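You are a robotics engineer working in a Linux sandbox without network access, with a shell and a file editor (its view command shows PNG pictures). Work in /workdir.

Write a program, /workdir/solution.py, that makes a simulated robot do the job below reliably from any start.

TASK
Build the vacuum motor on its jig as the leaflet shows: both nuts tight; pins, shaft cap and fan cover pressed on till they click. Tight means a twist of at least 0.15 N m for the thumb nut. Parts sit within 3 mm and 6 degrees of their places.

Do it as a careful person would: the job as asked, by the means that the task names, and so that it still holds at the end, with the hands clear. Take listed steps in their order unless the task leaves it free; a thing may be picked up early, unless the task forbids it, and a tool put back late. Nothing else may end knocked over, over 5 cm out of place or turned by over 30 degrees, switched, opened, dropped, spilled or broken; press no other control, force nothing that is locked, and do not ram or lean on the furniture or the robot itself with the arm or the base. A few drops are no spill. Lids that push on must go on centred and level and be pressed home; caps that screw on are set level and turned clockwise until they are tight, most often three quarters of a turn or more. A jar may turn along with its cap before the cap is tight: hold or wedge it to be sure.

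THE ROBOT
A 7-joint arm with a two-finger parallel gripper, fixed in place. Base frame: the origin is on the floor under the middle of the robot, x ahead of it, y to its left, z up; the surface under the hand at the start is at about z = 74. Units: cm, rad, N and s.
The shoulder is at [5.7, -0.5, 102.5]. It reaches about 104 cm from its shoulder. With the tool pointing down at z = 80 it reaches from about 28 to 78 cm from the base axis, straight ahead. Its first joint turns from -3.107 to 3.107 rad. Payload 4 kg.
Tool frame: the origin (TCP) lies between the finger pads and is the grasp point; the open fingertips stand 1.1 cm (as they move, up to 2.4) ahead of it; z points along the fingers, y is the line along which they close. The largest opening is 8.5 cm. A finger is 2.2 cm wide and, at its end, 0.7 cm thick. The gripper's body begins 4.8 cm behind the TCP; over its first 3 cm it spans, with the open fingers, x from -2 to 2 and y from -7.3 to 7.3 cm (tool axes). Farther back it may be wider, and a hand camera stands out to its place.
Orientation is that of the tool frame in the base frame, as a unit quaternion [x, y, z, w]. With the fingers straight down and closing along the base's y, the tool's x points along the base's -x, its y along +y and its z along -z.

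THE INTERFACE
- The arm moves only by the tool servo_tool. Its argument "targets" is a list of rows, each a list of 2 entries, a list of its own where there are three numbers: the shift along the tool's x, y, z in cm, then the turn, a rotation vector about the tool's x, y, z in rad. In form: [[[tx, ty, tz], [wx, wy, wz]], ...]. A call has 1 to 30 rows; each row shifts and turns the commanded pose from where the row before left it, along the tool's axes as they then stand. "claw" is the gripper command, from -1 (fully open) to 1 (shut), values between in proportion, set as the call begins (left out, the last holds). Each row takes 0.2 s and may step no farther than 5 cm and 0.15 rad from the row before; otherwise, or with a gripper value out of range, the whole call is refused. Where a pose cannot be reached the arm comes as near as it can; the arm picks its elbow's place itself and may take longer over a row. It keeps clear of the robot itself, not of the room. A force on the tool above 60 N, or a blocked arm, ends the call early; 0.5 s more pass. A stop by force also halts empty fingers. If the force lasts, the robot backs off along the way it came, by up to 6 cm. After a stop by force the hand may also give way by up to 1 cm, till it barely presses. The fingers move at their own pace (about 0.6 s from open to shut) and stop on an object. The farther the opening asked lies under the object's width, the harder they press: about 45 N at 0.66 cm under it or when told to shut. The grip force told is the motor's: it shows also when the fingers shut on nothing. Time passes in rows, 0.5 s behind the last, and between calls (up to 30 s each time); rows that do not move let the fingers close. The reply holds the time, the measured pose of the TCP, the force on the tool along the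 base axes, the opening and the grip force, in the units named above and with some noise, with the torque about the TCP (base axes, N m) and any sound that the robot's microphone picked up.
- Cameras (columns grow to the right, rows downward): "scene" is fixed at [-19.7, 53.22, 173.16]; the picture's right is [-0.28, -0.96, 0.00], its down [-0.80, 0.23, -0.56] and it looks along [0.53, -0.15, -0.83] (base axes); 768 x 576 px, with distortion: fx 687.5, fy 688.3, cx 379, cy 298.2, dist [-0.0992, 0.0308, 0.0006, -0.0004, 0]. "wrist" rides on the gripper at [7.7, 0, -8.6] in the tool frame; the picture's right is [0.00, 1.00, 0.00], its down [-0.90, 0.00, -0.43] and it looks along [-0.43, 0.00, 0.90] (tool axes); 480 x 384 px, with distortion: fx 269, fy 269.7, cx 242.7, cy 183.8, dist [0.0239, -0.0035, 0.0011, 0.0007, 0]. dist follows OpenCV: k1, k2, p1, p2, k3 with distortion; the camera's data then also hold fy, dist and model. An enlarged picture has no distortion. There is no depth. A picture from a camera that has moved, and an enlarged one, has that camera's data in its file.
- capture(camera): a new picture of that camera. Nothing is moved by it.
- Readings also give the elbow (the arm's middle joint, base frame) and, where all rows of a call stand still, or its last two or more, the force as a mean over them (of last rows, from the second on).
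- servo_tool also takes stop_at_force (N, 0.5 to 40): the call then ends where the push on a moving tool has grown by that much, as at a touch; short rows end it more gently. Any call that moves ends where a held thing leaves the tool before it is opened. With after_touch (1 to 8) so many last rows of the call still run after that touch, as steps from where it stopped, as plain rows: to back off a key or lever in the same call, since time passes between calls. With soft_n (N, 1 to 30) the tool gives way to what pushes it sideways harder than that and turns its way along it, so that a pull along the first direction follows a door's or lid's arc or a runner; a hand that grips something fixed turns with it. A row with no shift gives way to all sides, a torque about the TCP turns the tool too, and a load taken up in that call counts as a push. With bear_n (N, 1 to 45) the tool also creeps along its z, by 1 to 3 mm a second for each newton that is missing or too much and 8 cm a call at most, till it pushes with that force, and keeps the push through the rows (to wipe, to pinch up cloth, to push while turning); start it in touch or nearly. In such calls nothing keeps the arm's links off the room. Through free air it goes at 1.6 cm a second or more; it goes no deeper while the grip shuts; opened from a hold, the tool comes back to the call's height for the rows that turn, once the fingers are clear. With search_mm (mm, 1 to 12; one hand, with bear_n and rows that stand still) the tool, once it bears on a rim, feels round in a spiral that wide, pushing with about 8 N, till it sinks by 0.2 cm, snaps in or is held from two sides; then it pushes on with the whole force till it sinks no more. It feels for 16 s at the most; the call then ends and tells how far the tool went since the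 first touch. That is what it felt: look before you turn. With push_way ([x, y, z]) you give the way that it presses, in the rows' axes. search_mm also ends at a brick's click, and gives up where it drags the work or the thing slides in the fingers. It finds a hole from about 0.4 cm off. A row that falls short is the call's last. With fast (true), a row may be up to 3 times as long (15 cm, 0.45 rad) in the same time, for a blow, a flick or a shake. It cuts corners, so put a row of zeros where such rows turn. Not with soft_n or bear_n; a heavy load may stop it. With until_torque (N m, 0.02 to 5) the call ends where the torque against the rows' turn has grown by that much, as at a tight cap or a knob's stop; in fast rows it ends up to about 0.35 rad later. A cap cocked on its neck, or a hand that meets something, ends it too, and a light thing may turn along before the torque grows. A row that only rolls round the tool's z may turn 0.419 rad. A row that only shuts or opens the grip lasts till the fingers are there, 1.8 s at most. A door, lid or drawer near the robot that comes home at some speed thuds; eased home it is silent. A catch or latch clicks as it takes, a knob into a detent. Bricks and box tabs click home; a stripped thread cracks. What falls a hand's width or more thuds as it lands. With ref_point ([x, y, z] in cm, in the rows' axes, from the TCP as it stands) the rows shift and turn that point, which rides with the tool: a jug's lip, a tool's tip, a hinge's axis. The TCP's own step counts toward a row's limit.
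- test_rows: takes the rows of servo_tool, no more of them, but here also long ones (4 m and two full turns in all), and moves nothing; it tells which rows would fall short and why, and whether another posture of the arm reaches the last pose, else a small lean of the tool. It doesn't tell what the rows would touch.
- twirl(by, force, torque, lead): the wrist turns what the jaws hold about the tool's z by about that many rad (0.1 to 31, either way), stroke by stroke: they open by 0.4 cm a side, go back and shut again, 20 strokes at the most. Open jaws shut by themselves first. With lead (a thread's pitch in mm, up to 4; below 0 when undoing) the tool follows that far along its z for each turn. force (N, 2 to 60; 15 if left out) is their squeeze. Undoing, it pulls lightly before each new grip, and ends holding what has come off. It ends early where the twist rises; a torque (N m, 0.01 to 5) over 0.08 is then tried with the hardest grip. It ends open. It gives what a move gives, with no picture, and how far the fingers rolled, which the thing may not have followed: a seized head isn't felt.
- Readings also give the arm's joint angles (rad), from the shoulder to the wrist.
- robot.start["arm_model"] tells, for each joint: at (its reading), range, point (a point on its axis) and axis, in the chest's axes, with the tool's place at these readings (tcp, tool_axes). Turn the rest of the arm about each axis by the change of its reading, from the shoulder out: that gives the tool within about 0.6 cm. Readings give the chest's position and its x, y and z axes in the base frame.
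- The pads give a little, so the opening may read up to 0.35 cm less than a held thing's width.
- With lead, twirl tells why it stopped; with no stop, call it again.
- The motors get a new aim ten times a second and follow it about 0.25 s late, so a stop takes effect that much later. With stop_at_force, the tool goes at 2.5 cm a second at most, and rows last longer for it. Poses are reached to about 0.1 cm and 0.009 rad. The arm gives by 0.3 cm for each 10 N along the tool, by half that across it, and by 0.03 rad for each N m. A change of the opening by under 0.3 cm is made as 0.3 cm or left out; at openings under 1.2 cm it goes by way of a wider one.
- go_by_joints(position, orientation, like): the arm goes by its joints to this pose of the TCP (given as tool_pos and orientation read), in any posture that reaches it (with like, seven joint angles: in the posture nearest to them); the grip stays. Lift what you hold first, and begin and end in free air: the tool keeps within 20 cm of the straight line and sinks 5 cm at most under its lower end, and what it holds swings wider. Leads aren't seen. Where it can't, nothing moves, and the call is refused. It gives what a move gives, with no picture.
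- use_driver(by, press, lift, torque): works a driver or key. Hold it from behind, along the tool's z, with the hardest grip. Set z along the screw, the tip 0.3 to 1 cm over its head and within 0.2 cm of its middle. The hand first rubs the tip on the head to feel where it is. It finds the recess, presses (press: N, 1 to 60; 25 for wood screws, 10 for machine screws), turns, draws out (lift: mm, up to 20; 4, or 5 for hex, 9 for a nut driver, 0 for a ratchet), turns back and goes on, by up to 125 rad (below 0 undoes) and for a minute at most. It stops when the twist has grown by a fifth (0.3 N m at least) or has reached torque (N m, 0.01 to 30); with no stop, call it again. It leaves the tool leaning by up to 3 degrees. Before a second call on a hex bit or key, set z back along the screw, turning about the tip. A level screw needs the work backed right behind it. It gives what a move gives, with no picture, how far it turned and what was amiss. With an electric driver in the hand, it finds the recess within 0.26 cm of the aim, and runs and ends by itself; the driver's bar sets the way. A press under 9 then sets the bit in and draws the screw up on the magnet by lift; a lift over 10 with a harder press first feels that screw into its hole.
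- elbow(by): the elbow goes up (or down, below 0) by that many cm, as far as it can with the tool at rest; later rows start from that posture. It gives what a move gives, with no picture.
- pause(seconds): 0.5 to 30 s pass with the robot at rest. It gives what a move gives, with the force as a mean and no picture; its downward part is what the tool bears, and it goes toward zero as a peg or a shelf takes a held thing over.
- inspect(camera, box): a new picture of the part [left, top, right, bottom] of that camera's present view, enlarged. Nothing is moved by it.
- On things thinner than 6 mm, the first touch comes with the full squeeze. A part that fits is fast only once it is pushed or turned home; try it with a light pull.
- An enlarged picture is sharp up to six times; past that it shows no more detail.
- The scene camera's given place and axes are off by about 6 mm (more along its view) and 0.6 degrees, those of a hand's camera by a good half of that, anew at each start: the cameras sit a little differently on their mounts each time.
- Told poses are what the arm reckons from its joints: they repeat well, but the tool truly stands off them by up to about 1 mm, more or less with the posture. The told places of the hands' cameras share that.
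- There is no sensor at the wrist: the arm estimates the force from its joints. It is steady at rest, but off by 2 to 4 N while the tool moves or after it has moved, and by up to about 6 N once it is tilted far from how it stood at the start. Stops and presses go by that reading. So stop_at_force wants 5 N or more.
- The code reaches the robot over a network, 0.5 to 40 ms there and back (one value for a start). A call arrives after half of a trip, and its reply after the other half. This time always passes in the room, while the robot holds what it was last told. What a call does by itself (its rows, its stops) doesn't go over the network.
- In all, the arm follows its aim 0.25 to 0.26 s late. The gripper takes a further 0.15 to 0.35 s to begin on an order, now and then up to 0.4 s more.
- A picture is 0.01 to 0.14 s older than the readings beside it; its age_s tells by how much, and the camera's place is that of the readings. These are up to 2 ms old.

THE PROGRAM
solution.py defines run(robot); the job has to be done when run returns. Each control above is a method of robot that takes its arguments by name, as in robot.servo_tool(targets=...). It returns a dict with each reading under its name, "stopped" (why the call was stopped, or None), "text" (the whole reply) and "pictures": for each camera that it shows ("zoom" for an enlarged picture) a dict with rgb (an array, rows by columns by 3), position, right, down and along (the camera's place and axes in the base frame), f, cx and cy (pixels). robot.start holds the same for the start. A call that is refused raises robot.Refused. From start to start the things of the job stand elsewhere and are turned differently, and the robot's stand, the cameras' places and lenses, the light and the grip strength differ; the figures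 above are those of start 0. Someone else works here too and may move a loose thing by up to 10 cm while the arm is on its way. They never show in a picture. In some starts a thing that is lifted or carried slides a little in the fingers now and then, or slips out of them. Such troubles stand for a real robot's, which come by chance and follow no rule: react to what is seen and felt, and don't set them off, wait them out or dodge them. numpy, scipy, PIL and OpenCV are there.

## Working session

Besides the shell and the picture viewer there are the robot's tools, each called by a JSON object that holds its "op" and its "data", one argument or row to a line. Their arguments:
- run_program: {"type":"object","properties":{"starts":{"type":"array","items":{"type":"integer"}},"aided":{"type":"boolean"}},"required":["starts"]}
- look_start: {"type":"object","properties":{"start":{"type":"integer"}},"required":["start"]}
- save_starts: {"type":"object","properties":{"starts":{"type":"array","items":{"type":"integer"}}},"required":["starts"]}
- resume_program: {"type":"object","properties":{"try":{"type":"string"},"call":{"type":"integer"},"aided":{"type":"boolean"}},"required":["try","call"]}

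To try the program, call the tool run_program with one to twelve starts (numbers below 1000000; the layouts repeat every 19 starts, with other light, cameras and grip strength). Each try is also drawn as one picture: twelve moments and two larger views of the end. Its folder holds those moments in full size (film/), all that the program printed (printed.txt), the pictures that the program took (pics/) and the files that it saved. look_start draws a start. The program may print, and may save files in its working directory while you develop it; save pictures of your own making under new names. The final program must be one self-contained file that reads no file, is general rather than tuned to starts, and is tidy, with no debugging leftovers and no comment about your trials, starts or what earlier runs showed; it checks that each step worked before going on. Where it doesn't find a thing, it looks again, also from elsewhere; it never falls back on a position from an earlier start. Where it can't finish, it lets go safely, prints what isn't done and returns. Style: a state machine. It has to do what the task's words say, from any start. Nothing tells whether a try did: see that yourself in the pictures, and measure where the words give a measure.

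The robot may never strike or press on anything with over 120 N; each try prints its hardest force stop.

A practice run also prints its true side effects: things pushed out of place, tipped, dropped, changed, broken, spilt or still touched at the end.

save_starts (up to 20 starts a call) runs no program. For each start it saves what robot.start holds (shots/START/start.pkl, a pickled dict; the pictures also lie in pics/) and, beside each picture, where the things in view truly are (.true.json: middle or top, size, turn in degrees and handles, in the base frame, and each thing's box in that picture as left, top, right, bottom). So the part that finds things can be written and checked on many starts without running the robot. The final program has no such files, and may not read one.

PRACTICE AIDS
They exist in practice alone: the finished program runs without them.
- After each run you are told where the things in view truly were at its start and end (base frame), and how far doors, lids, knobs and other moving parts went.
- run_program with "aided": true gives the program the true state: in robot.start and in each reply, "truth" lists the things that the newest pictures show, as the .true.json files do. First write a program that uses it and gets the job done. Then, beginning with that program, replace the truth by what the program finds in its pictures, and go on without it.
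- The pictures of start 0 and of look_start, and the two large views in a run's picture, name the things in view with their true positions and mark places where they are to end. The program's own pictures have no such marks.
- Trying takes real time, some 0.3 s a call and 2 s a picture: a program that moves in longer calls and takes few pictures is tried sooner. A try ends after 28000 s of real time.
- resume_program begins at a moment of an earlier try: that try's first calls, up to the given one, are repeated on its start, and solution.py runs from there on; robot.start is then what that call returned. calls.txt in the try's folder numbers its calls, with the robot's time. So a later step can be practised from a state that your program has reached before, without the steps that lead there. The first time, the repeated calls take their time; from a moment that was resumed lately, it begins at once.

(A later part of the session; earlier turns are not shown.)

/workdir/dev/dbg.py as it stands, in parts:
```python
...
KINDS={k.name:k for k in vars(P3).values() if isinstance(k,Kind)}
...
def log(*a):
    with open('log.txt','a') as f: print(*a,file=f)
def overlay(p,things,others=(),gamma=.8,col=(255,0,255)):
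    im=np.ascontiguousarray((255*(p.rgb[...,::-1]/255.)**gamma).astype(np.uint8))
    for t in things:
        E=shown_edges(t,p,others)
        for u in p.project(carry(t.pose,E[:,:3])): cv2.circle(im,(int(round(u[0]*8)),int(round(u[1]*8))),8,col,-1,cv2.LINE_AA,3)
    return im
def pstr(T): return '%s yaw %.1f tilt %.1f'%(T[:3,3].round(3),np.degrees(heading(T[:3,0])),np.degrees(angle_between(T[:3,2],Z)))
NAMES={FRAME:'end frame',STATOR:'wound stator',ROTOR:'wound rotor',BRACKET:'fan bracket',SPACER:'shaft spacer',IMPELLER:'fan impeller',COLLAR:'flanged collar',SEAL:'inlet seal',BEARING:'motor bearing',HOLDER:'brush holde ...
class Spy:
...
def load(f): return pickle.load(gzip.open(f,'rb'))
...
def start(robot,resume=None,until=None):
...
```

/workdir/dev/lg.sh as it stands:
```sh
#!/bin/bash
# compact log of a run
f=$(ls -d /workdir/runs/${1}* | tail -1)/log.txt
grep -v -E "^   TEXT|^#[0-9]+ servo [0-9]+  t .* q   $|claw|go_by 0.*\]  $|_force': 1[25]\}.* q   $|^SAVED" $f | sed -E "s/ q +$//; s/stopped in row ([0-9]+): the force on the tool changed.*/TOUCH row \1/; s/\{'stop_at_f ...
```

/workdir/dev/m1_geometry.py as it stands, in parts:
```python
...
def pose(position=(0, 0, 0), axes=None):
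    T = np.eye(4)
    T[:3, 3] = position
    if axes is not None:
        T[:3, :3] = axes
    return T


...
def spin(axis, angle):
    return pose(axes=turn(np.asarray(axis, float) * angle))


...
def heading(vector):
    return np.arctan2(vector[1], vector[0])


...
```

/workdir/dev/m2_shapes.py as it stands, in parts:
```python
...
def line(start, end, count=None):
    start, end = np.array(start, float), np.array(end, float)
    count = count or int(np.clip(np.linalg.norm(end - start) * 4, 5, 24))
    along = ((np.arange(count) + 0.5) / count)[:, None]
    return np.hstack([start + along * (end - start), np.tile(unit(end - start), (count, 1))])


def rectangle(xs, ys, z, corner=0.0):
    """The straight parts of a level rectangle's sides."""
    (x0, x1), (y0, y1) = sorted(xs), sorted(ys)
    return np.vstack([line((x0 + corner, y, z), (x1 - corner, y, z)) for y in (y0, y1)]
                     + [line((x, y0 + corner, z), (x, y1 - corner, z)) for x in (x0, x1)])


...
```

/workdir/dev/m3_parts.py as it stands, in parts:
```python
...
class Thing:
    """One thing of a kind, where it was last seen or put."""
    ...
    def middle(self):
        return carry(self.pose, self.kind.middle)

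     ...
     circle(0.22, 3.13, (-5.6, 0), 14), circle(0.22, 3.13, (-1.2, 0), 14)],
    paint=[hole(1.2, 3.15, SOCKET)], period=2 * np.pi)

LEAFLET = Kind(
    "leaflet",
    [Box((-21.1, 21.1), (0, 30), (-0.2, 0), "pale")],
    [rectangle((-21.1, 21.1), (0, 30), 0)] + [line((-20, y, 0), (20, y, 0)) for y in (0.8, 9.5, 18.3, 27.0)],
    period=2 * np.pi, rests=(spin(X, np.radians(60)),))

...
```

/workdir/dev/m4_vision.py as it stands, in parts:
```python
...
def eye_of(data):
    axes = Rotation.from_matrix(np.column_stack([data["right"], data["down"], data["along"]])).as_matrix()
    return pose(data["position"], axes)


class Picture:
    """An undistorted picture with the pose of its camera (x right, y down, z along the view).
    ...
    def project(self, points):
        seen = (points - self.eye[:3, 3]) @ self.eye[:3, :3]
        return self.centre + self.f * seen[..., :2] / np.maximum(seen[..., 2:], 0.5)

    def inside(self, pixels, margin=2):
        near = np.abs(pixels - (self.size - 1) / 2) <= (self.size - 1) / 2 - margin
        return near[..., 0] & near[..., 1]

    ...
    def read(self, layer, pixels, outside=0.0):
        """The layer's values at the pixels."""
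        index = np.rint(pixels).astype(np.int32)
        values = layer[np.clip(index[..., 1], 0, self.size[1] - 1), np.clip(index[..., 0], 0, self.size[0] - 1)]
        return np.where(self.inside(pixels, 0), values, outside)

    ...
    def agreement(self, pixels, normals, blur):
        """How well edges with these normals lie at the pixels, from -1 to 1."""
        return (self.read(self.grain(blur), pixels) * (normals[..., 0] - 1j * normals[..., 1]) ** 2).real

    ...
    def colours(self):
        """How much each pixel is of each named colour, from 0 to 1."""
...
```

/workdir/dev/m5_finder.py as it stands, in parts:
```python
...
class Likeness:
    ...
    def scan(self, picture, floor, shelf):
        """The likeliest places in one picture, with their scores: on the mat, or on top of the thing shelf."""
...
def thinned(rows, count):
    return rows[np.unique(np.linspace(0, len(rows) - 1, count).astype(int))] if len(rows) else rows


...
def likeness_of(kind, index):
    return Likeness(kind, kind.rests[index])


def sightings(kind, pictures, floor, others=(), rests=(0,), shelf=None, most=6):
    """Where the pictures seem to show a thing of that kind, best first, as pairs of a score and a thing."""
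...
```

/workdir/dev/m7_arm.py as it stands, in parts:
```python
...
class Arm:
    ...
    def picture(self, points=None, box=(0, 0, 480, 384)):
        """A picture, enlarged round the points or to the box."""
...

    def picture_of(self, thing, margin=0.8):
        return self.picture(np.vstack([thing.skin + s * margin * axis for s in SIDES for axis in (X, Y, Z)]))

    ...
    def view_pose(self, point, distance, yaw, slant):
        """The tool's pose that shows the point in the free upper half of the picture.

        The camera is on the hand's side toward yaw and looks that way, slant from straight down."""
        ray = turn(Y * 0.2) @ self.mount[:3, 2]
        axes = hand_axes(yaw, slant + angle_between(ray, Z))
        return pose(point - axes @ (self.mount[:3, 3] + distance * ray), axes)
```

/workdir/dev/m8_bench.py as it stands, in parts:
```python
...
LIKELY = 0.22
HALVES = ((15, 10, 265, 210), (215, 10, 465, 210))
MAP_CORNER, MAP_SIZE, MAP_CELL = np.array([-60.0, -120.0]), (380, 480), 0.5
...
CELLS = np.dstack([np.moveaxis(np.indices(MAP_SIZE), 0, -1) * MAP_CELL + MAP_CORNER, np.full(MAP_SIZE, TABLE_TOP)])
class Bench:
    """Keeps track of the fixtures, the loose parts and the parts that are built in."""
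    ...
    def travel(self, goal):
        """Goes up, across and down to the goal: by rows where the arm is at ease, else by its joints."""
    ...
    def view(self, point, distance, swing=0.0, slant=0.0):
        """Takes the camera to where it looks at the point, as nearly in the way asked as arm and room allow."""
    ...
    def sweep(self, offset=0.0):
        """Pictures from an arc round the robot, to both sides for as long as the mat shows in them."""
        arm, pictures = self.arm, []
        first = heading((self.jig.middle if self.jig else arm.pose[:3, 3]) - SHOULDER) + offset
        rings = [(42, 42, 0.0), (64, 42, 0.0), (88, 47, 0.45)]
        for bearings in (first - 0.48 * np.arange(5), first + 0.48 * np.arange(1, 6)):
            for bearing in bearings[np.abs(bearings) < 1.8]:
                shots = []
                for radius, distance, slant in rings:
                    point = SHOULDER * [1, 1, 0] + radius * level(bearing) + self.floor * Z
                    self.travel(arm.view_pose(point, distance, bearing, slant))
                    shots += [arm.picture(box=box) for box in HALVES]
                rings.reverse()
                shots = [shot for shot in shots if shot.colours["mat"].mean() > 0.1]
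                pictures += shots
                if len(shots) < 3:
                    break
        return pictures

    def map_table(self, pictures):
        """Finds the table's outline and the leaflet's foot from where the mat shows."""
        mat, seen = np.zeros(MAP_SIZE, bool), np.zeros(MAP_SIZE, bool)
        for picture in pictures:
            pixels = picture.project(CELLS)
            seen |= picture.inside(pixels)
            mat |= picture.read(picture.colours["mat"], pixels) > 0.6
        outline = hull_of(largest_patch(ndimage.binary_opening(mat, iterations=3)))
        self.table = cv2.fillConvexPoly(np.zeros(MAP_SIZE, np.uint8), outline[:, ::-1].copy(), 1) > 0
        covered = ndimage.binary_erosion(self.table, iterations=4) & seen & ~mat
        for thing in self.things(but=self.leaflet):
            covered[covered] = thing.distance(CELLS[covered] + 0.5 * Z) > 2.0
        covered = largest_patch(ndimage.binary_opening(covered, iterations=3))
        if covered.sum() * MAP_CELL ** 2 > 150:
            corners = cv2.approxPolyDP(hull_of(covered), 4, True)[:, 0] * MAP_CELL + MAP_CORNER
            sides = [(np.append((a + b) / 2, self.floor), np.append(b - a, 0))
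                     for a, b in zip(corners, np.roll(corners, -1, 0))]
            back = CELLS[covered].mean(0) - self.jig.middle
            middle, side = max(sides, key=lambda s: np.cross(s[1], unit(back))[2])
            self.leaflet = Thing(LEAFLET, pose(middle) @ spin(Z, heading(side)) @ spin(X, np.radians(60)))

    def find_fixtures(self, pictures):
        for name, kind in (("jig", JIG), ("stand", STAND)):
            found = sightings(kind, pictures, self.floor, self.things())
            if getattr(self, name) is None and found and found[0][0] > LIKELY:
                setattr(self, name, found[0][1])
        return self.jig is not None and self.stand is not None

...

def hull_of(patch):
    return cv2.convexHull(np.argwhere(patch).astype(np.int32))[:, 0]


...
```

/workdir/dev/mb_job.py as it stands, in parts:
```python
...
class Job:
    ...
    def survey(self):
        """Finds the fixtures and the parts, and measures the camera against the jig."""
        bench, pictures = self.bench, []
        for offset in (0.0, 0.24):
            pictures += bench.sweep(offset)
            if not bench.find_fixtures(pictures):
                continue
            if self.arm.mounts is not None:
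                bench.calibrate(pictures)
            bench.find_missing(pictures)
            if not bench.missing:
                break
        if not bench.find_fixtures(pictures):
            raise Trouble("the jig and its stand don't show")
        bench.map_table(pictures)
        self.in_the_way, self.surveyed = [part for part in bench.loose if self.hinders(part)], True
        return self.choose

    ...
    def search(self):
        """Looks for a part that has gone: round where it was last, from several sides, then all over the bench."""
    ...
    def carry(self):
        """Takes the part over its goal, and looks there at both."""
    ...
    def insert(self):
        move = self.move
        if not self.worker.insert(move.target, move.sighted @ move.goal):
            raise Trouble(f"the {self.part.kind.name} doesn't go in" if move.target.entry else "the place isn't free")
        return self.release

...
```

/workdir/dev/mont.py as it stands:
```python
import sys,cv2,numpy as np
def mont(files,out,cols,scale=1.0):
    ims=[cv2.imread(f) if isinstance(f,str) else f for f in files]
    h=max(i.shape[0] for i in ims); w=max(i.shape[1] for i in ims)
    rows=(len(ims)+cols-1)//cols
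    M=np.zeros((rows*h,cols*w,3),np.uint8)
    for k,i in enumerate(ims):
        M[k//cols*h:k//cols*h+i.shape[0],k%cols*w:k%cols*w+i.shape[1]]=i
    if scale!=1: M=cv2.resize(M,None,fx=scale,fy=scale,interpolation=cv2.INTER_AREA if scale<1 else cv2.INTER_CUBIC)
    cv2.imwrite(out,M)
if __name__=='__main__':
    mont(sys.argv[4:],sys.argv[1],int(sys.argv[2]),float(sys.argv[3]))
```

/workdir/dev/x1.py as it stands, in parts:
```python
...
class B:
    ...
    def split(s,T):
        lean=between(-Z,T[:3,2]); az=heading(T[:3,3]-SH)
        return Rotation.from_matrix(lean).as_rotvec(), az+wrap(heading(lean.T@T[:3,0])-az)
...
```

```bash
cd /workdir/dev; cat > build.py <<'EOF'
import re,sys
MODS='m1_geometry m2_shapes m3_parts m4_vision m5_finder m6_hand m7_arm m8_bench m9_plan ma_build mb_job'.split()
parts=[re.sub(r'^from m\w+ import \*\n+','',open('/workdir/dev/%s.py'%m).read()).rstrip()+'\n' for m in MODS]
open(sys.argv[1] if len(sys.argv)>1 else '/workdir/solution.py','w').write('\n\n'.join(parts))
EOF
cat > use.sh <<'EOF'
#!/bin/bash
# use.sh "args to dbg.start"
cat > /workdir/solution.py <<EOT
import sys; sys.path.insert(0,'/workdir/dev')
import dbg
def run(robot): dbg.start(robot${1:+,$1})
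EOT
EOF
chmod +x use.sh
cat > sm.py <<'EOF'
"""sm.py NNN [start] [-v]: compact summary of runs"""
import sys,glob,re
v='-v' in sys.argv; a=[x for x in sys.argv[1:] if x!='-v']
for d in sorted(glob.glob('/workdir/runs/%s_start%s'%(a[0],a[1] if len(a)>1 else '*'))):
    try: L=open(d+'/log.txt').read().split('\n')
    except FileNotFoundError: print(d,'no log'); continue
    t=[re.search(r' t ([0-9.]+) ',l) for l in L if l.startswith('#')]; t=[x.group(1) for x in t if x]
    done=[l for l in L if l.startswith('SAY') and l.endswith(': done')]
    print('==',d.split('/')[-1],'done',len(done),'t',t[-1] if t else 0)
    call='0'
    for i,l in enumerate(L):
        if l.startswith('#'): call=l.split()[0]
        if l.startswith('CRASH'): print('\n'.join(L[i:i+30][-14:]))
        elif l.startswith('SAY') and not l.endswith(': done'): print(call,l[4:200])
        elif l.startswith('SURVEY'): print(re.sub(' +',' ',l[:330]) if v else re.sub(' +',' ',l[l.index('missing'):].split('leaf')[0]))
        elif l.startswith('STATE search'): print(call,'search',l.split('[')[1])
        elif l.startswith('PLAN') and (v or '-> mat' in l and 'shaft cap' not in l): print(call,re.sub(' +',' ',l[5:]))
        elif v and l.startswith(('CHECK','FOUND')): print(call,l[:200])
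        elif l.startswith('#') and re.search('REFUSED|short|blocked|above|limit|thud|crack',l): print(re.sub(' +',' ',l[:12]+' '+l[l.find(' t '):])[:260])
EOF
python build.py /tmp/sol_test.py && python -c "import sys; sys.path.insert(0,'/tmp'); import sol_test; print('ok')"; wc -l /tmp/sol_test.py; ./use.sh "until=1"; cat ../solution.py
```

```text
ok
1942 /tmp/sol_test.py
import sys; sys.path.insert(0,'/workdir/dev')
import dbg
def run(robot): dbg.start(robot,until=1)
```

{"op": "run_program", "data": {
  "starts": [0,5]
}}

```text
start 0: the program ran to its end; ended at 152 s after 90 calls; force stops 0; side effects: none; picture: runs/031_start0/film.png
truly, at the start (base frame, cm): end frame middle [25.2, 42.9, 79.8], turned -14.0 degrees; wound stator middle [13.8, 56.0, 76.3], turned -139.0 degrees; wound rotor middle [55.9, 0.4, 76.0], turned -8.0 degrees; fan bracket middle [23.2, 70.0, 75.5], turned -80.0 degrees; shaft spacer middle [35.6, 48.5, 74.5], turned -54.0 degrees; fan impeller middle [40.8, 56.9, 75.0], turned -44.0 degrees; flanged collar middle [48.6, 22.7, 74.5], turned -15.0 degrees; inlet seal middle [54.6, 43.1, 74.5], turned 122.0 degrees; motor bearing middle [35.4, 21.6, 74.4], turned 52.0 degrees; brush holder middle [29.1, 31.4, 74.7], turned 56.0 degrees; motor bearing middle [67.5, -3.2, 74.4], turned 170.0 degrees; brush holder middle [48.9, 46.7, 74.7], turned -140.0 degrees; shaft cap middle [62.3, 38.0, 74.7], turned 169.0 degrees; fan cover middle [80.7, 10.7, 76.7], turned -14.0 degrees; lock pin middle [67.4, 5.3, 74.6], turned -108.0 degrees; lock pin middle [54.7, 48.3, 74.6], turned 79.0 degrees
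truly, at the end (base frame, cm): end frame middle [46.3, 35.0, 81.2], turned -45.0 degrees; wound stator middle [13.8, 56.0, 76.3], turned -139.0 degrees; wound rotor middle [55.9, 0.4, 76.0], turned -8.0 degrees; fan bracket middle [23.2, 70.0, 75.5], turned -80.0 degrees; shaft spacer middle [35.6, 48.5, 74.5], turned -54.0 degrees; fan impeller middle [40.8, 56.9, 75.0], turned -44.0 degrees; flanged collar middle [48.6, 22.7, 74.5], turned -15.0 degrees; inlet seal middle [54.6, 43.1, 74.5], turned 122.0 degrees; motor bearing middle [35.4, 21.6, 74.4], turned 52.0 degrees; brush holder middle [29.1, 31.4, 74.7], turned 56.0 degrees; motor bearing middle [67.5, -3.2, 74.4], turned 170.0 degrees; brush holder middle [48.9, 46.7, 74.7], turned -140.0 degrees; shaft cap middle [62.3, 38.0, 74.7], turned 169.0 degrees; fan cover middle [80.7, 10.7, 76.7], turned -14.0 degrees; lock pin middle [67.4, 5.3, 74.6], turned -108.0 degrees; lock pin middle [54.7, 48.3, 74.6], turned 79.0 degrees

start 5: the program ran to its end; ended at 287 s after 187 calls; force stops 0; side effects: none; picture: runs/031_start5/film.png
truly, at the start (base frame, cm): end frame middle [40.3, 43.3, 79.8], turned -19.0 degrees; wound stator middle [44.9, 68.6, 76.3], turned -134.0 degrees; wound rotor middle [40.6, -5.2, 76.0], turned -63.0 degrees; fan bracket middle [70.9, 73.8, 75.5], turned 169.0 degrees; shaft spacer middle [67.9, 28.0, 74.5], turned -65.0 degrees; fan impeller middle [61.2, 54.5, 75.0], turned 4.0 degrees; flanged collar middle [41.0, 2.2, 74.5], turned 62.0 degrees; inlet seal middle [66.6, 21.4, 74.5], turned 177.0 degrees; motor bearing middle [71.6, -4.4, 74.4], turned 69.0 degrees; brush holder middle [34.2, 25.7, 74.7], turned 48.0 degrees; motor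 bearing middle [35.6, 12.0, 74.4], turned 85.0 degrees; brush holder middle [67.0, 37.6, 74.7], turned 55.0 degrees; shaft cap middle [60.9, 11.8, 74.7], turned 145.0 degrees; fan cover middle [55.0, -15.4, 76.7], turned 93.0 degrees; lock pin middle [53.4, 35.7, 76.0], turned 57.0 degrees; lock pin middle [37.6, 32.0, 74.6], turned -56.0 degrees
truly, at the end (base frame, cm): end frame middle [52.5, 32.0, 81.2], turned 89.0 degrees; wound stator middle [44.9, 68.6, 76.3], turned -134.0 degrees; wound rotor middle [40.6, -5.2, 76.0], turned -63.0 degrees; fan bracket middle [70.9, 73.8, 75.5], turned 169.0 degrees; shaft spacer middle [67.9, 28.0, 74.5], turned -65.0 degrees; fan impeller middle [61.2, 54.5, 75.0], turned 4.0 degrees; flanged collar middle [41.0, 2.2, 74.5], turned 62.0 degrees; inlet seal middle [66.6, 21.4, 74.5], turned 177.0 degrees; motor bearing middle [71.6, -4.4, 74.4], turned 69.0 degrees; brush holder middle [34.2, 25.7, 74.7], turned 48.0 degrees; motor bearing middle [35.6, 12.0, 74.4], turned 85.0 degrees; brush holder middle [67.0, 37.6, 74.7], turned 55.0 degrees; shaft cap middle [60.9, 11.8, 74.7], turned 145.0 degrees; fan cover middle [55.0, -15.4, 76.7], turned 93.0 degrees; lock pin middle [48.1, 52.6, 74.6], turned 118.0 degrees; lock pin middle [37.6, 32.0, 74.6], turned -56.0 degrees
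```

```bash
cd /workdir/dev; python sm.py 031 -v; ls ../runs/031_start5; du -sh ../runs/031_start5
```

```text
== 031_start0 done 1 t 152.2
#67 FOUND [('fan bracket', [23.2, 70.0, 75.5], np.float64(1.0)), ('impeller', [40.9, 56.9, 75.1], np.float64(1.0)), ('fan cover', [80.8, 10.8, 76.8], np.float64(1.0)), ('end frame', [25.2, 42.9, 79.9], np
SURVEY jig [46.381 35.043 74.066] yaw 135.0 tilt 0.1 err [ 0.301 0.245 -0.038 -0.001 0.002 -0.005] missing [] way [] leaf [64.75 47.5 74.066] yaw -51.4 tilt 60.0 cpu 62.1
#69 end frame -> end frame cost 0.53 w 2.08 tilts 0 0 [25.3 42.9 79.9] [46.4 35. 75.5] cpu 0.1
#89 CHECK end frame h -0.04 aside 0.05 tilt 0.002 accept
#89 Not done: lower bearing, stator, rotor, first brush holder, second brush holder, first lock pin, second lock pin, fan bracket, upper bearing, first thumb nut, second thumb nut, spacer, impeller, c
== 031_start5 done 1 t 287.4
#77 FOUND [('fan bracket', [70.5, 73.8, 75.6], np.float64(1.0)), ('impeller', [60.9, 54.4, 75.2], np.float64(1.0)), ('fan cover', [54.7, -15.2, 76.9], np.float64(1.0)), ('stator', [44.4, 68.5, 76.4], np.f
#132 FOUND [('end frame', [40.0, 43.4, 79.9], np.float64(1.0))] missing [] cpu 11.1
SURVEY jig [52.217 31.975 74.139] yaw 89.7 tilt 0.0 err [ 0.292 0.639 0.077 -0.003 0.002 0.008] missing [] way ['lock pin', 'thumb nut'] leaf [76. 37.5 74.139] yaw -101.3 tilt 60.0 cpu 150.4
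#135 thumb nut -> mat cost 2.10 w 2.14 tilts 15 15 [59.8 32.6 75. ] [40.5 55.5 74.1] cpu 1.0
#151 lock pin -> mat cost 6.55 w 1.18 tilts 0 0 [53.1 35.6 76.1] [47.4 53.7 74.7] cpu 3.7
#167 end frame -> end frame cost 0.41 w 2.08 tilts 0 0 [40. 43.2 79.9] [52.2 32. 75.5] cpu 0.1
#186 CHECK end frame h 0.00 aside 0.12 tilt 0.012 accept
#186 Not done: lower bearing, stator, rotor, first brush holder, second brush holder, first lock pin, second lock pin, fan bracket, upper bearing, first thumb nut, second thumb nut, spacer, impeller, c
calls.txt
film
film.png
fits
log.txt
pics
printed.txt
solution.py
states
34M	../runs/031_start5
```

```bash
cd /workdir/runs; for s in 0 5; do stat -c '%w %y %n' 031_start$s/log.txt 031_start$s/solution.py 031_start$s/film.png; done; nproc; free -g | head -2; cd ../dev; ./lg.sh 031_start5 200 | tail -60
```

```text
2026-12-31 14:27:30.523742482 +0000 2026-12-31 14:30:33.706857103 +0000 031_start0/log.txt
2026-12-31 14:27:29.907742508 +0000 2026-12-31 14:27:29.911414931 +0000 031_start0/solution.py
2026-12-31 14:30:47.639734061 +0000 1970-01-01 00:00:00.000000000 +0000 031_start0/film.png
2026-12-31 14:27:30.519742482 +0000 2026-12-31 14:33:53.899113872 +0000 031_start5/log.txt
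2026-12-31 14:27:29.911414931 +0000 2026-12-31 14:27:29.912563844 +0000 031_start5/solution.py
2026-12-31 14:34:09.175725451 +0000 1970-01-01 00:00:00.000000000 +0000 031_start5/film.png
2
               total        used        free      shared  buff/cache   available
Mem:               3           0           3           0           0           3
SURVEY jig [52.217 31.975 74.139] yaw 89.7 tilt 0.0 err [ 0.292 0.639 0.077 -0.003 0.002 0.008] missing [] way ['lock pin', 'thumb nut'] leaf [76. 37.5 74.139] yaw -101.3 tilt 60.0 cpu 150.4
STATE choose #134 [end frame] None 
STATE locate #134 [end frame] thumb nut 
FIT f0136_001 locate thumb nut step [ 0.061 -0.199 -0.001 0. 0. 0. ] borne 0.84 [59.807 32.63 74.141] yaw 0.0 tilt 0.0
STATE plan #136 [end frame] thumb nut 
PLAN thumb nut -> mat cost 2.10 w 2.14 tilts 15 15 [59.8 32.6 75. ] [40.5 55.5 74.1] cpu 1.0
STATE grasp #136 [end frame] thumb nut 
FIT f0139_002 take thumb nut step [-0.019 0.027 0.001 0. -0. 0.005] borne 0.72 [59.788 32.657 74.141] yaw 0.3 tilt 0.0
STATE carry #143 [end frame] thumb nut 
FIT f0145_003 look_in_hand thumb nut step [-0.012 0.088 0.018 0.004 -0.001 -0.007] borne 0.65 [40.557 55.417 76.015] yaw 60.6 tilt 0.2
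FIT f0145_004 look_in_hand thumb nut step [-0.059 0.055 0.074 0.033 -0.003 -0.075] borne 0.72 [40.533 55.394 75.95 ] yaw 64.8 tilt 0.8
FIT f0145_005 look_in_hand thumb nut step [ 0.004 0.009 -0.006 0.001 -0.001 -0. ] borne 0.73 [40.541 55.391 75.956] yaw 64.8 tilt 0.9
STATE insert #145 [end frame] thumb nut 
#148 servo 4 saf10 [40.4, 55.59, 76.89] F [-0.8, -3.9, 6.1] o 2.21
INSERTED h -0.03 aside 0.04 tilt 0.004
STATE release #148 [end frame] thumb nut 
STATE choose #150 [end frame] thumb nut 
STATE locate #150 [end frame] lock pin 
FIT f0152_006 locate lock pin step [ 0.1 -0.11 -0.001 0. -0. 0.001] borne 0.82 [53.792 36.675 76.127] yaw 57.1 tilt 90.0
STATE plan #152 [end frame] lock pin 
PLAN lock pin -> mat cost 6.55 w 1.18 tilts 0 0 [53.1 35.6 76.1] [47.4 53.7 74.7] cpu 3.7
STATE grasp #152 [end frame] lock pin 
FIT f0155_007 take lock pin step [ 0.121 0.01 -0.001 0. -0. -0.003] borne 0.71 [53.916 36.683 76.126] yaw 58.2 tilt 90.0
STATE carry #159 [end frame] lock pin 
FIT f0161_008 look_in_hand lock pin step [-0.02 0.081 0.029 -0.001 0.004 0.016] borne 0.69 [47.527 53.634 76.698] yaw 122.7 tilt 90.2
FIT f0161_009 look_in_hand lock pin step [-0.114 0.078 0.191 -0.009 -0.004 0.018] borne 0.70 [47.574 53.55 76.52 ] yaw -5.4 tilt 89.7
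STATE insert #161 [end frame] lock pin 
#164 servo 4 saf10 [48.34, 51.76, 76.72] F [-1.9, -4.6, 5.9] o 1.15
INSERTED h -0.06 aside 0.06 tilt 0.005
STATE release #164 [end frame] lock pin 
STATE choose #166 [end frame] lock pin 
STATE locate #166 [end frame] end frame 
FIT f0168_010 locate end frame step [ 0.022 -0.178 -0.009 -0. 0. -0.001] borne 0.69 [39.983 43.2 74.135] yaw 161.1 tilt 0.0
STATE plan #168 [end frame] end frame 
PLAN end frame -> end frame cost 0.41 w 2.08 tilts 0 0 [40. 43.2 79.9] [52.2 32. 75.5] cpu 0.1
STATE grasp #168 [end frame] end frame 
FIT f0171_011 take end frame step [ 0.007 0.081 -0.001 -0. -0. -0.002] borne 0.68 [39.99 43.281 74.134] yaw 161.0 tilt 0.0
STATE carry #175 [end frame] end frame 
FIT f0177_012 look_in_hand end frame step [-0.005 0.023 0.006 -0. -0.014 -0.003] borne 0.36 [52.218 31.933 78.783] yaw -90.3 tilt 0.8
FIT f0177_013 look_in_hand end frame step [ 0.168 -0.002 0.043 0.04 0.079 0.047] borne 0.41 [51.897 32.298 78.358] yaw -93.4 tilt 5.0
FIT f0178_014 sight work step [ 0.046 0.005 -0.011 -0. -0. -0.002] borne 0.81 [-0.007 0.09 -0.011] yaw -0.1 tilt 0.0
STATE insert #178 [end frame] end frame 
#181 servo 8 saf10 [52.37, 36.3, 79.18] F [-1.4, -0.9, 8.0] o 2.08
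INSERTED h -0.01 aside 0.07 tilt 0.007
STATE release #181 [end frame] end frame 
STATE check #183 [end frame] end frame 
FIT f0187_015 sight work step [-0.01 0.018 0.004 0. -0. -0. ] borne 0.51 [-0.021 0.035 0.004] yaw -0.0 tilt 0.0
FIT f0187_016 examine end frame step [-0.076 -0.012 0.004 0.006 0.016 0.002] borne 0.48 [52.041 32.017 75.548] yaw -90.2 tilt 1.0
FIT f0187_017 examine end frame step [-0.06 -0.022 -0.599 0.005 0.011 0.002] borne 0.50 [52.086 31.997 75.544] yaw -90.3 tilt 0.7
FIT f0187_018 examine end frame step [ 0.091 -0.008 -0.902 0. 0.006 -0.008] borne 0.35 [52.265 31.985 75.841] yaw -90.8 tilt 0.4
FIT f0187_019 examine end frame step [-0.081 -0.028 0.007 0.006 0.008 0.003] borne 0.48 [52.081 32. 75.551] yaw -90.2 tilt 0.6
FIT f0187_020 examine end frame step [-0.007 0.005 0.014 0. 0.005 0.001] borne 0.47 [52.043 32.006 75.565] yaw -90.2 tilt 0.9
FIT f0187_021 examine end frame step [-0.048 -0.026 -0.583 0.001 -0.003 -0.003] borne 0.49 [52.178 31.97 75.56 ] yaw -90.5 tilt 0.2
FIT f0187_022 examine end frame step [-0.003 -0.008 -0.007 0.002 0. -0. ] borne 0.49 [52.175 31.973 75.552] yaw -90.5 tilt 0.2
FIT f0187_023 examine end frame step [ 0.029 0.004 -1.167 -0.001 0.036 0.001] borne 0.42 [52.026 31.988 75.58 ] yaw -90.3 tilt 2.1
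FIT f0187_024 examine end frame step [-0.064 -0.008 -0.137 -0.008 -0.034 -0.009] borne 0.47 [52.16 31.938 75.44 ] yaw -90.8 tilt 0.5
CHECK end frame h 0.00 aside 0.12 tilt 0.012 accept
STATE accept #187 [end frame] end frame 
SAY end frame: done
SAY Not done: lower bearing, stator, rotor, first brush holder, second brush holder, first lock pin, second lock pin, fan bracket, upper bearing, first thumb nut, second thumb nut, spacer, impeller, c
```

View /workdir/runs/031_start5/film.png

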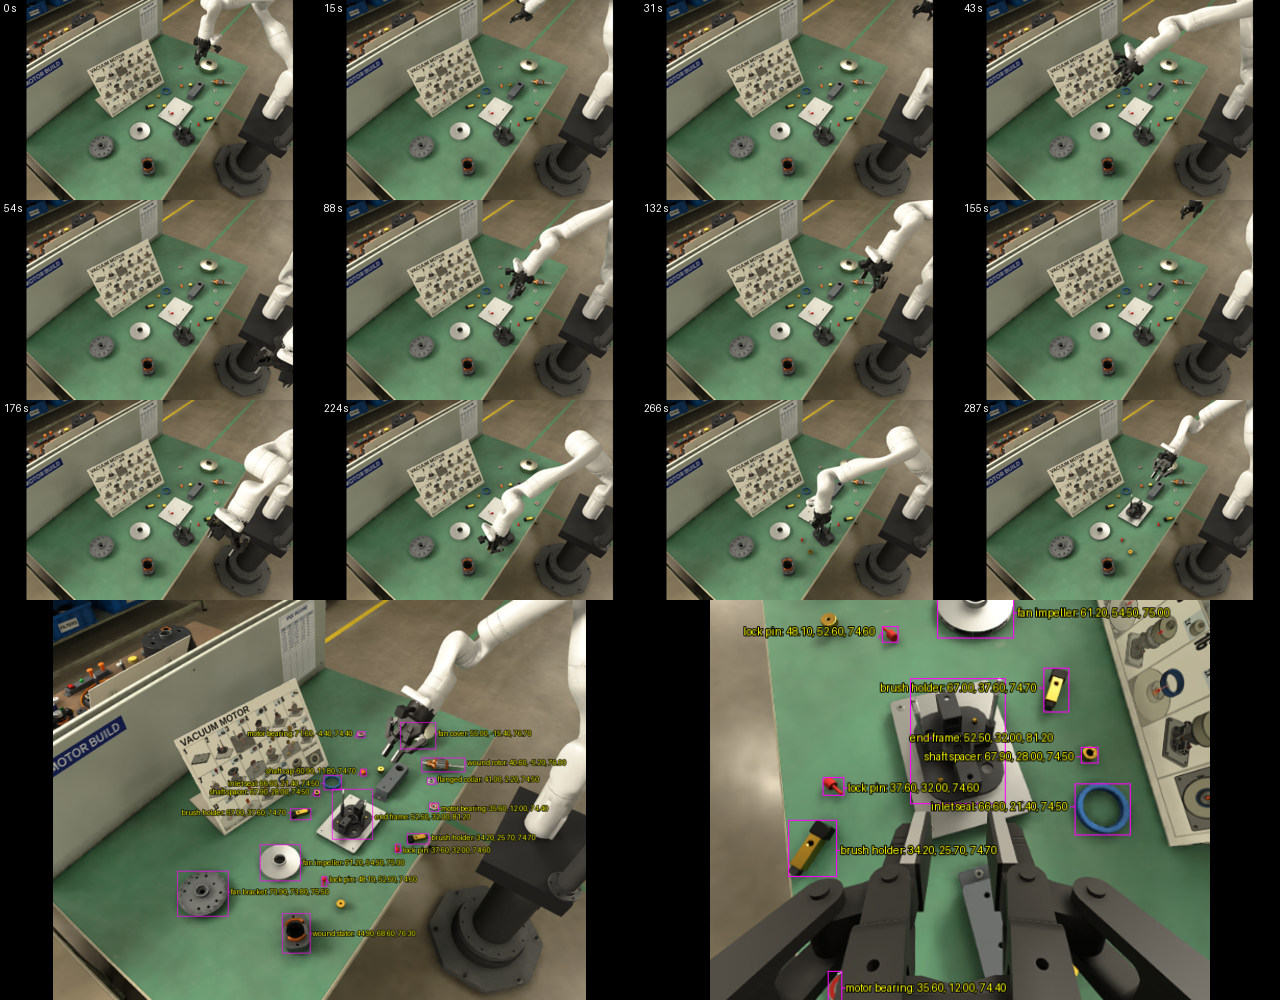

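```bash
cd /workdir/dev; cat leaf.py | head -30; ls ../shots ../shots/3 ../shots/3/pics; mkdir -p /tmp/v; python mont.py /tmp/v/sc.png 5 0.4 $(for i in $(seq 0 18); do echo ../shots/$i/pics/000_scene.png; done)
```

```text
import json,numpy as np,cv2
d='runs/002_start0/pics/'
def cam(i):
    j=json.load(open(d+'%03d_zoom.json'%i)); return j, cv2.imread(d+'%03d_zoom.png'%i)
j1,im1=cam(1)
def K(j): return np.array([[j['f'],0,j['cx']],[0,j['f'],j['cy']],[0,0,1]])
src=np.float32([[139,287],[499,15],[637,294],[355,570]])
W,H=2100,1500
Hm=cv2.getPerspectiveTransform(src,np.float32([[0,0],[W,0],[W,H],[0,H]]))
out=cv2.warpPerspective(im1,Hm,(W,H),flags=cv2.INTER_CUBIC)
for i in range(2,11):
    j,im=cam(i)
    M=Hm@K(j1)@np.linalg.inv(K(j))
    w=cv2.warpPerspective(im,M,(W,H),flags=cv2.INTER_CUBIC)
    m=cv2.warpPerspective(np.full(im.shape[:2],255,np.uint8),M,(W,H))
    m=cv2.erode(m,np.ones((9,9)))
    out[m==255]=w[m==255]
cv2.imwrite('/tmp/v/leaf.png',out)
../shots:
0
1
10
11
12
13
14
15
16
17
18
2
3
4
5
6
7
8
9

../shots/3:
pics
start.pkl

../shots/3/pics:
000_scene.json
000_scene.png
000_scene.true.json
000_wrist.json
000_wrist.png
000_wrist.true.json
```

View /tmp/v/sc.png

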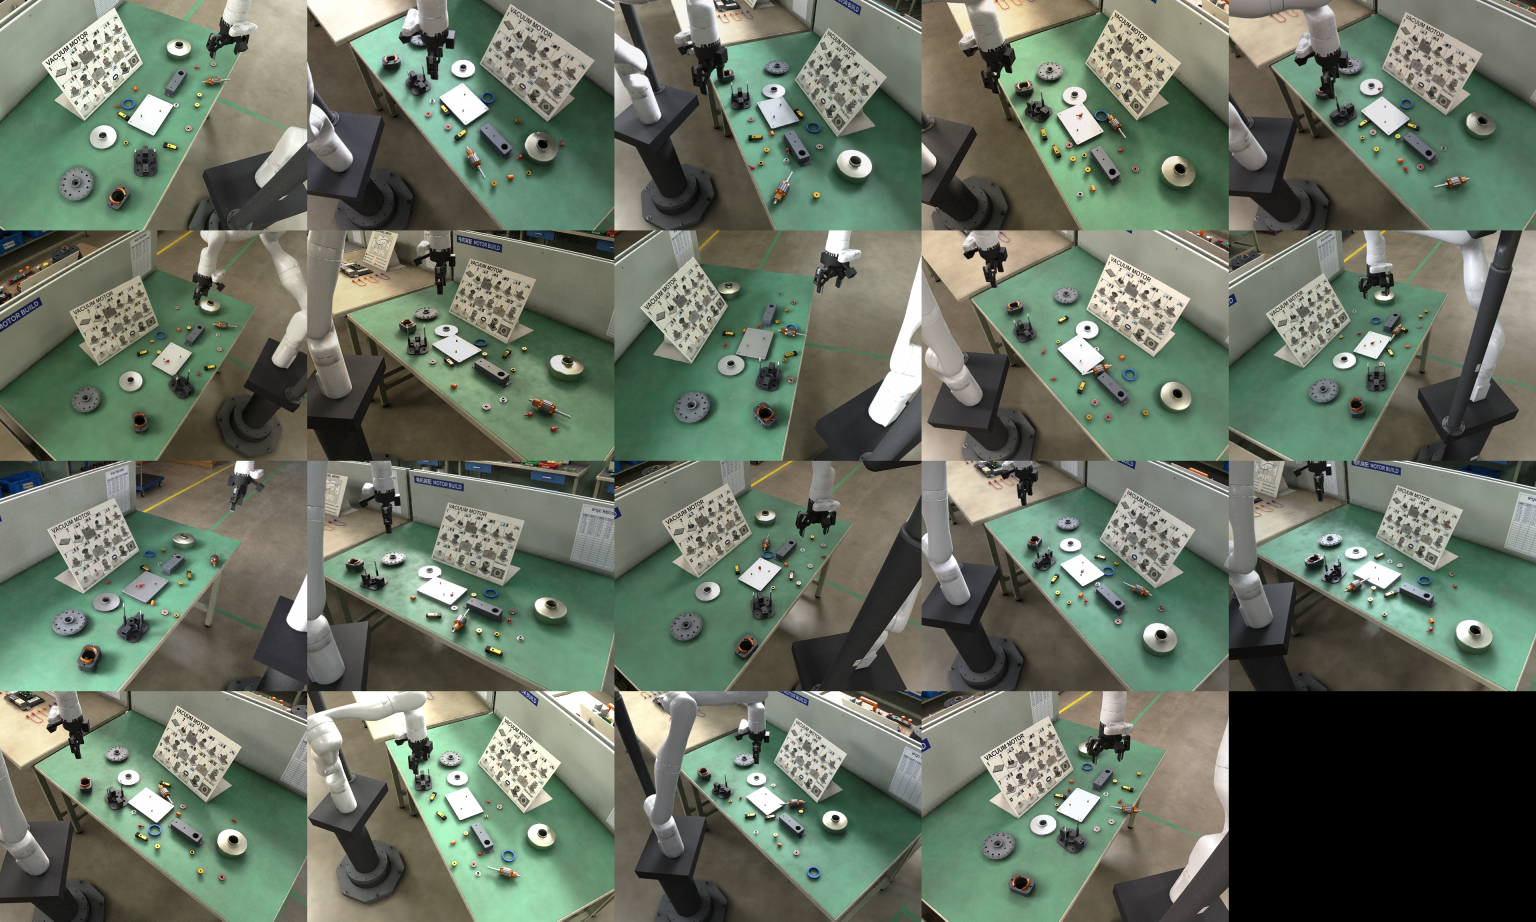

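```bash
cd /workdir/dev; python - <<'EOF'
import re
s=open('m8_bench.py').read()
a=s.index('    def map_table(self'); b=s.index('    def find_fixtures')
s=s[:a]+'''    def map_table(self, pictures):
        """Finds the table's outline from where the mat shows."""
        mat = np.any([picture.read(picture.colours["mat"], picture.project(CELLS)) > 0.6 for picture in pictures], axis=0)
        labels, count = ndimage.label(ndimage.binary_opening(mat, iterations=3))
        largest = labels == 1 + np.argmax(np.bincount(labels.ravel(), minlength=count + 2)[1:])
        outline = cv2.convexHull(np.argwhere(largest)[:, ::-1].astype(np.int32))
        self.table = cv2.fillConvexPoly(np.zeros(MAP_SIZE, np.uint8), outline, 1) > 0

    def find_leaflet(self, picture):
        """Finds the leaflet, which the arm has to keep clear of, by its outline and by the mat before its foot."""
        feet, best = CELLS[::3, ::3].reshape(-1, 1, 3), (0.0, None)
        face, outline = thinned(LEAFLET.skin, 30), rectangle((-21.1, 21.1), (0, 30), 0)[::2]
        for yaw in np.arange(0, 2 * np.pi, 0.08):
            place, before = spin(Z, yaw) @ LEAFLET_TILT, carry(spin(Z, yaw), line((-20, -3, 0), (20, -3, 0), 8)[:, :3])
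            near = feet[picture.read(picture.colours["mat"], picture.project(feet + before)).mean(1) > 0.4]
            near = near[picture.read(picture.colours["mat"], picture.project(near + carry(place, face)), 1).mean(1) < 0.3]
            if len(near):
                points = near + carry(place, outline[:, :3])
                normals = picture.normals(points, carry(place, outline[:, 3:]))
                scores = picture.agreement(picture.project(points), normals, 2.5).mean(1)
                best = max(best, (scores.max(), pose(near[scores.argmax(), 0]) @ place), key=lambda pair: pair[0])
        if best[0] > LIKELY:
            self.leaflet = Thing(LEAFLET, best[1])
            self.leaflet.pose, _ = fit(self.leaflet, [picture], (1.0, 1.0, 0.1, 0, 0, 0.04))

'''+s[b:]
s=s[:s.index('\n\ndef hull_of')]
open('m8_bench.py','w').write(s)
s=open('m3_parts.py').read()
s=s.replace("period=2 * np.pi, rests=(spin(X, np.radians(60)),))","period=2 * np.pi)\nLEAFLET_TILT = spin(X, np.radians(60))")
open('m3_parts.py','w').write(s)
EOF
cat > tl.py <<'EOF'
from dbg import *
ims=[]
for i in range(19):
    st=pickle.load(open('../shots/%d/start.pkl'%i,'rb')); d=st['pictures']['scene']
    K=np.array([[d['f'],0,d['cx']],[0,d['fy'],d['cy']],[0,0,1]]); K2=K.copy(); K2[1,1]=d['f']
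    d=dict(d,rgb=cv2.undistort(d['rgb'],K,np.array(d['dist']),None,K2))
    p=Picture(d,eye_of(d)); b=Bench(None); t=time.time(); b.find_leaflet(p)
    print(i,b.leaflet and (pstr(b.leaflet.pose),b.leaflet.middle.round(1),round(fit(b.leaflet,[p],(.1,.1,.1,0,0,0))[1],2)),'%.1f'%(time.time()-t))
    ims.append(cv2.resize(overlay(p,[b.leaflet] if b.leaflet else []),None,fx=.4,fy=.4,interpolation=cv2.INTER_AREA))
ims.append(ims[0]*0)
cv2.imwrite('/tmp/v/sc.png',np.vstack([np.hstack(ims[k:k+5]) for k in range(0,20,5)]))
EOF
python tl.py
```

```text
0 ('[64.726 46.675 74.017] yaw -53.0 tilt 60.0', array([70.8, 51.2, 87. ]), 0.56) 1.3
1 ('[69.986 42.3   74.009] yaw -42.7 tilt 60.0', array([75.1, 47.9, 86.9]), 0.48) 1.3
2 ('[71.382 35.417 74.005] yaw -47.4 tilt 60.0', array([77. , 40.6, 86.9]), 0.66) 1.5
3 ('[69.162 59.408 73.997] yaw -42.2 tilt 60.0', array([74.3, 65. , 86.9]), 0.51) 1.3
4 ('[69.513 40.021 74.03 ] yaw -44.8 tilt 60.0', array([74.9, 45.4, 87. ]), 0.62) 1.4
5 ('[77.127 34.901 74.004] yaw -102.2 tilt 60.0', array([84.5, 33.3, 86.9]), 0.49) 1.6
6 ('[56.063 51.414 74.075] yaw -44.8 tilt 60.0', array([61.4, 56.8, 87. ]), 0.47) 1.4
7 ('[81.007 33.524 74.026] yaw -48.0 tilt 60.0', array([86.6, 38.6, 87. ]), 0.53) 1.5
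8 ('[66.366 39.28  74.016] yaw -39.3 tilt 60.0', array([71.2, 45.2, 87. ]), 0.66) 1.5
9 ('[61.104 52.401 74.011] yaw -48.4 tilt 60.0', array([66.8, 57.4, 87. ]), 0.56) 1.6
10 ('[88.115 15.906 73.968] yaw -88.7 tilt 60.0', array([95.7, 16.1, 86.9]), 0.66) 1.7
11 ('[58.314 47.543 73.938] yaw -47.8 tilt 60.0', array([63.9, 52.6, 86.9]), 0.65) 1.7
12 ('[72.651 41.835 73.945] yaw -45.3 tilt 60.0', array([78. , 47.2, 86.9]), 0.69) 1.7
13 ('[77.697 33.412 74.005] yaw -47.9 tilt 60.0', array([83.3, 38.5, 86.9]), 0.58) 1.7
14 ('[69.288 42.063 74.025] yaw -54.6 tilt 60.0', array([75.5, 46.5, 87. ]), 0.42) 1.9
15 ('[67.184 45.716 74.044] yaw -56.8 tilt 60.0', array([73.5, 49.9, 87. ]), 0.69) 1.6
16 ('[73.63  37.743 74.018] yaw -40.3 tilt 60.0', array([78.5, 43.5, 87. ]), 0.64) 1.6
17 ('[62.386 54.64  74.018] yaw -52.2 tilt 60.0', array([68.4, 59.3, 87. ]), 0.62) 1.7
18 ('[70.113 36.536 74.029] yaw -49.3 tilt 60.0', array([75.9, 41.5, 87. ]), 0.58) 1.5
```

View /tmp/v/sc.png

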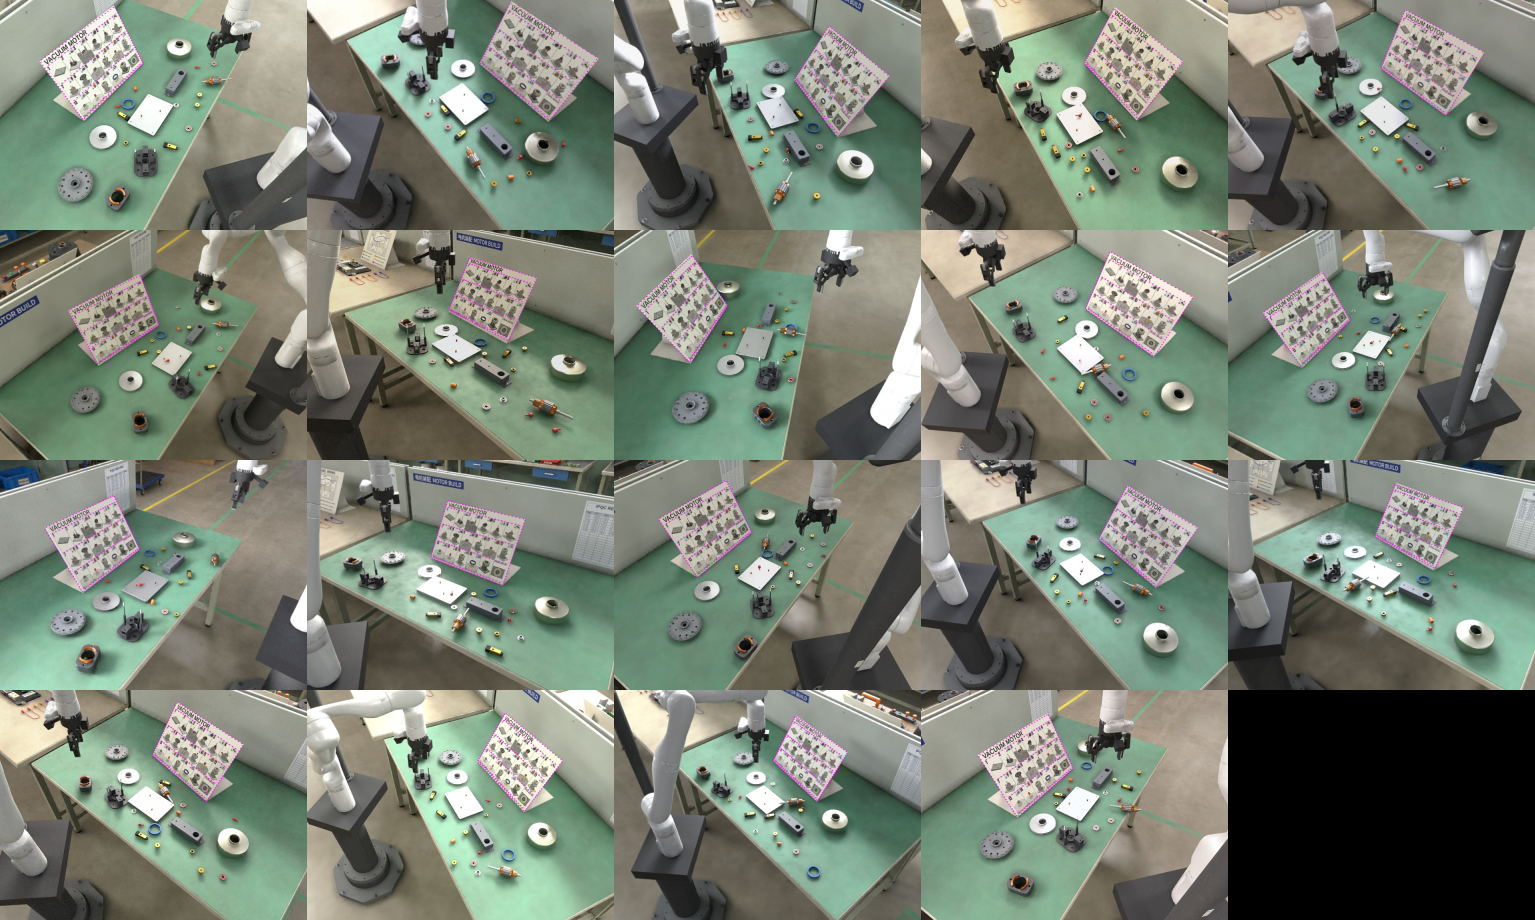

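```bash
cd /workdir/dev; python - <<'EOF'
s=open('m8_bench.py').read()
s=s.replace("""                    self.travel(arm.view_pose(point, distance, bearing, slant))
                    shots += [arm.picture(box=box) for box in HALVES]
""","""                    self.view(point, distance, 0.0, slant)
                    shots += [arm.picture(box=box) for box in HALVES]
""")
open('m8_bench.py','w').write(s)
s=open('m7_arm.py').read()
s=s.replace('''    def picture_of(self''','''    def overview(self):
        """A picture from the fixed camera."""
        height, width = self.robot.start["pictures"]["scene"]["rgb"].shape[:2]
        data = self.robot.inspect(camera="scene", box=[0, 0, width, height])["pictures"]["zoom"]
        return Picture(data, eye_of(data))

    def picture_of(self''')
open('m7_arm.py','w').write(s)
s=open('mb_job.py').read()
s=s.replace('''        for offset in (0.0, 0.24):
            pictures += bench.sweep(offset)
''','''        for offset in (0.0, 0.24):
            if bench.leaflet is None:
                bench.find_leaflet(self.arm.overview())
            pictures += bench.sweep(offset)
''').replace("if not bench.missing:\n                break","if bench.leaflet and not bench.missing:\n                break")
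open('mb_job.py','w').write(s)
EOF
cat > tf2.py <<'EOF'
from dbg import *
import m5_finder as F
ps,things,missing,floor=pickle.load(open(sys.argv[1],'rb')); kind=KINDS[sys.argv[2]]; at=np.array([float(x) for x in sys.argv[3:5]]+[75])
L=likeness_of(kind,0); print({k:len(v) for k,v in L.spots.items()},len(L.edges),len(L.yaws),L.pace)
ims=[]
for i,p in enumerate(ps):
    if p.inside(p.project(at),-20):
        g=sorted(L.scan(p,floor,None),key=lambda x:-x[0]); print(i,p.project(at).round(),[(round(a,2),b[:2,3].round(1).tolist(),round(np.degrees(heading(b[:3,0])))) for a,b in g[:3]]); ims.append(p)
r=sightings(kind,ps,floor,things)
for a,t in r: print(round(a,2),pstr(t.pose))
cv2.imwrite('/tmp/v/f.png',np.hstack([overlay(p,[t for a,t in r[:2]]) for p in ims[:4]]))
EOF
python tf2.py ../runs/031_start5/fits/find0077.pkl "end frame" 40 43.3
```

```text
Traceback (most recent call last):
  File "/workdir/dev/tf2.py", line 3, in <module>
    ps,things,missing,floor=pickle.load(open(sys.argv[1],'rb')); kind=KINDS[sys.argv[2]]; at=np.array([float(x) for x in sys.argv[3:5]]+[75])
                                        ~~~~^^^^^^^^^^^^^^^^^^
FileNotFoundError: [Errno 2] No such file or directory: '../runs/031_start5/fits/find0077.pkl'
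```

View /tmp/v/f.png

```text
The path /tmp/v/f.png does not exist. Please provide a valid path.
```

```bash
cd /workdir/dev; ls ../runs/031_start5/fits/find*; python tf2.py $(ls ../runs/031_start5/fits/find* | head -1) "end frame" 40 43.3
```

```text
../runs/031_start5/fits/find0078.pkl
../runs/031_start5/fits/find0134.pkl
{np.str_('dim'): 20} 47 15 0.7
16 [259.  51.] [(np.float64(0.22), [38.4, 43.4], 72), (np.float64(0.19), [38.4, 44.8], 72), (np.float64(0.19), [39.8, 41.3], 12)]
18 [283. 350.] [(np.float64(0.25), [61.1, 54.7], 0), (np.float64(0.25), [61.1, 54.7], 36), (np.float64(0.23), [61.1, 54.7], 96)]
25 [225. 353.] [(np.float64(0.27), [61.2, 54.3], 0), (np.float64(0.22), [61.2, 54.3], 168), (np.float64(0.21), [61.2, 54.3], 12)]
26 [243.  57.] [(np.float64(0.23), [39.2, 43.0], 60), (np.float64(0.21), [42.0, 41.6], 24), (np.float64(0.2), [39.9, 43.0], 156)]
0.07 [74.789 19.274 74.138] yaw 99.7 tilt 0.0
0.07 [60.685 54.545 74.139] yaw 2.5 tilt 0.0
0.05 [69.994 71.641 74.14 ] yaw 20.2 tilt 0.0
0.05 [78.701 31.49  74.14 ] yaw 71.4 tilt 0.0
0.05 [39.376 43.143 74.141] yaw 59.8 tilt 0.0
0.05 [50.933  6.522 74.14 ] yaw 58.0 tilt 0.0
```

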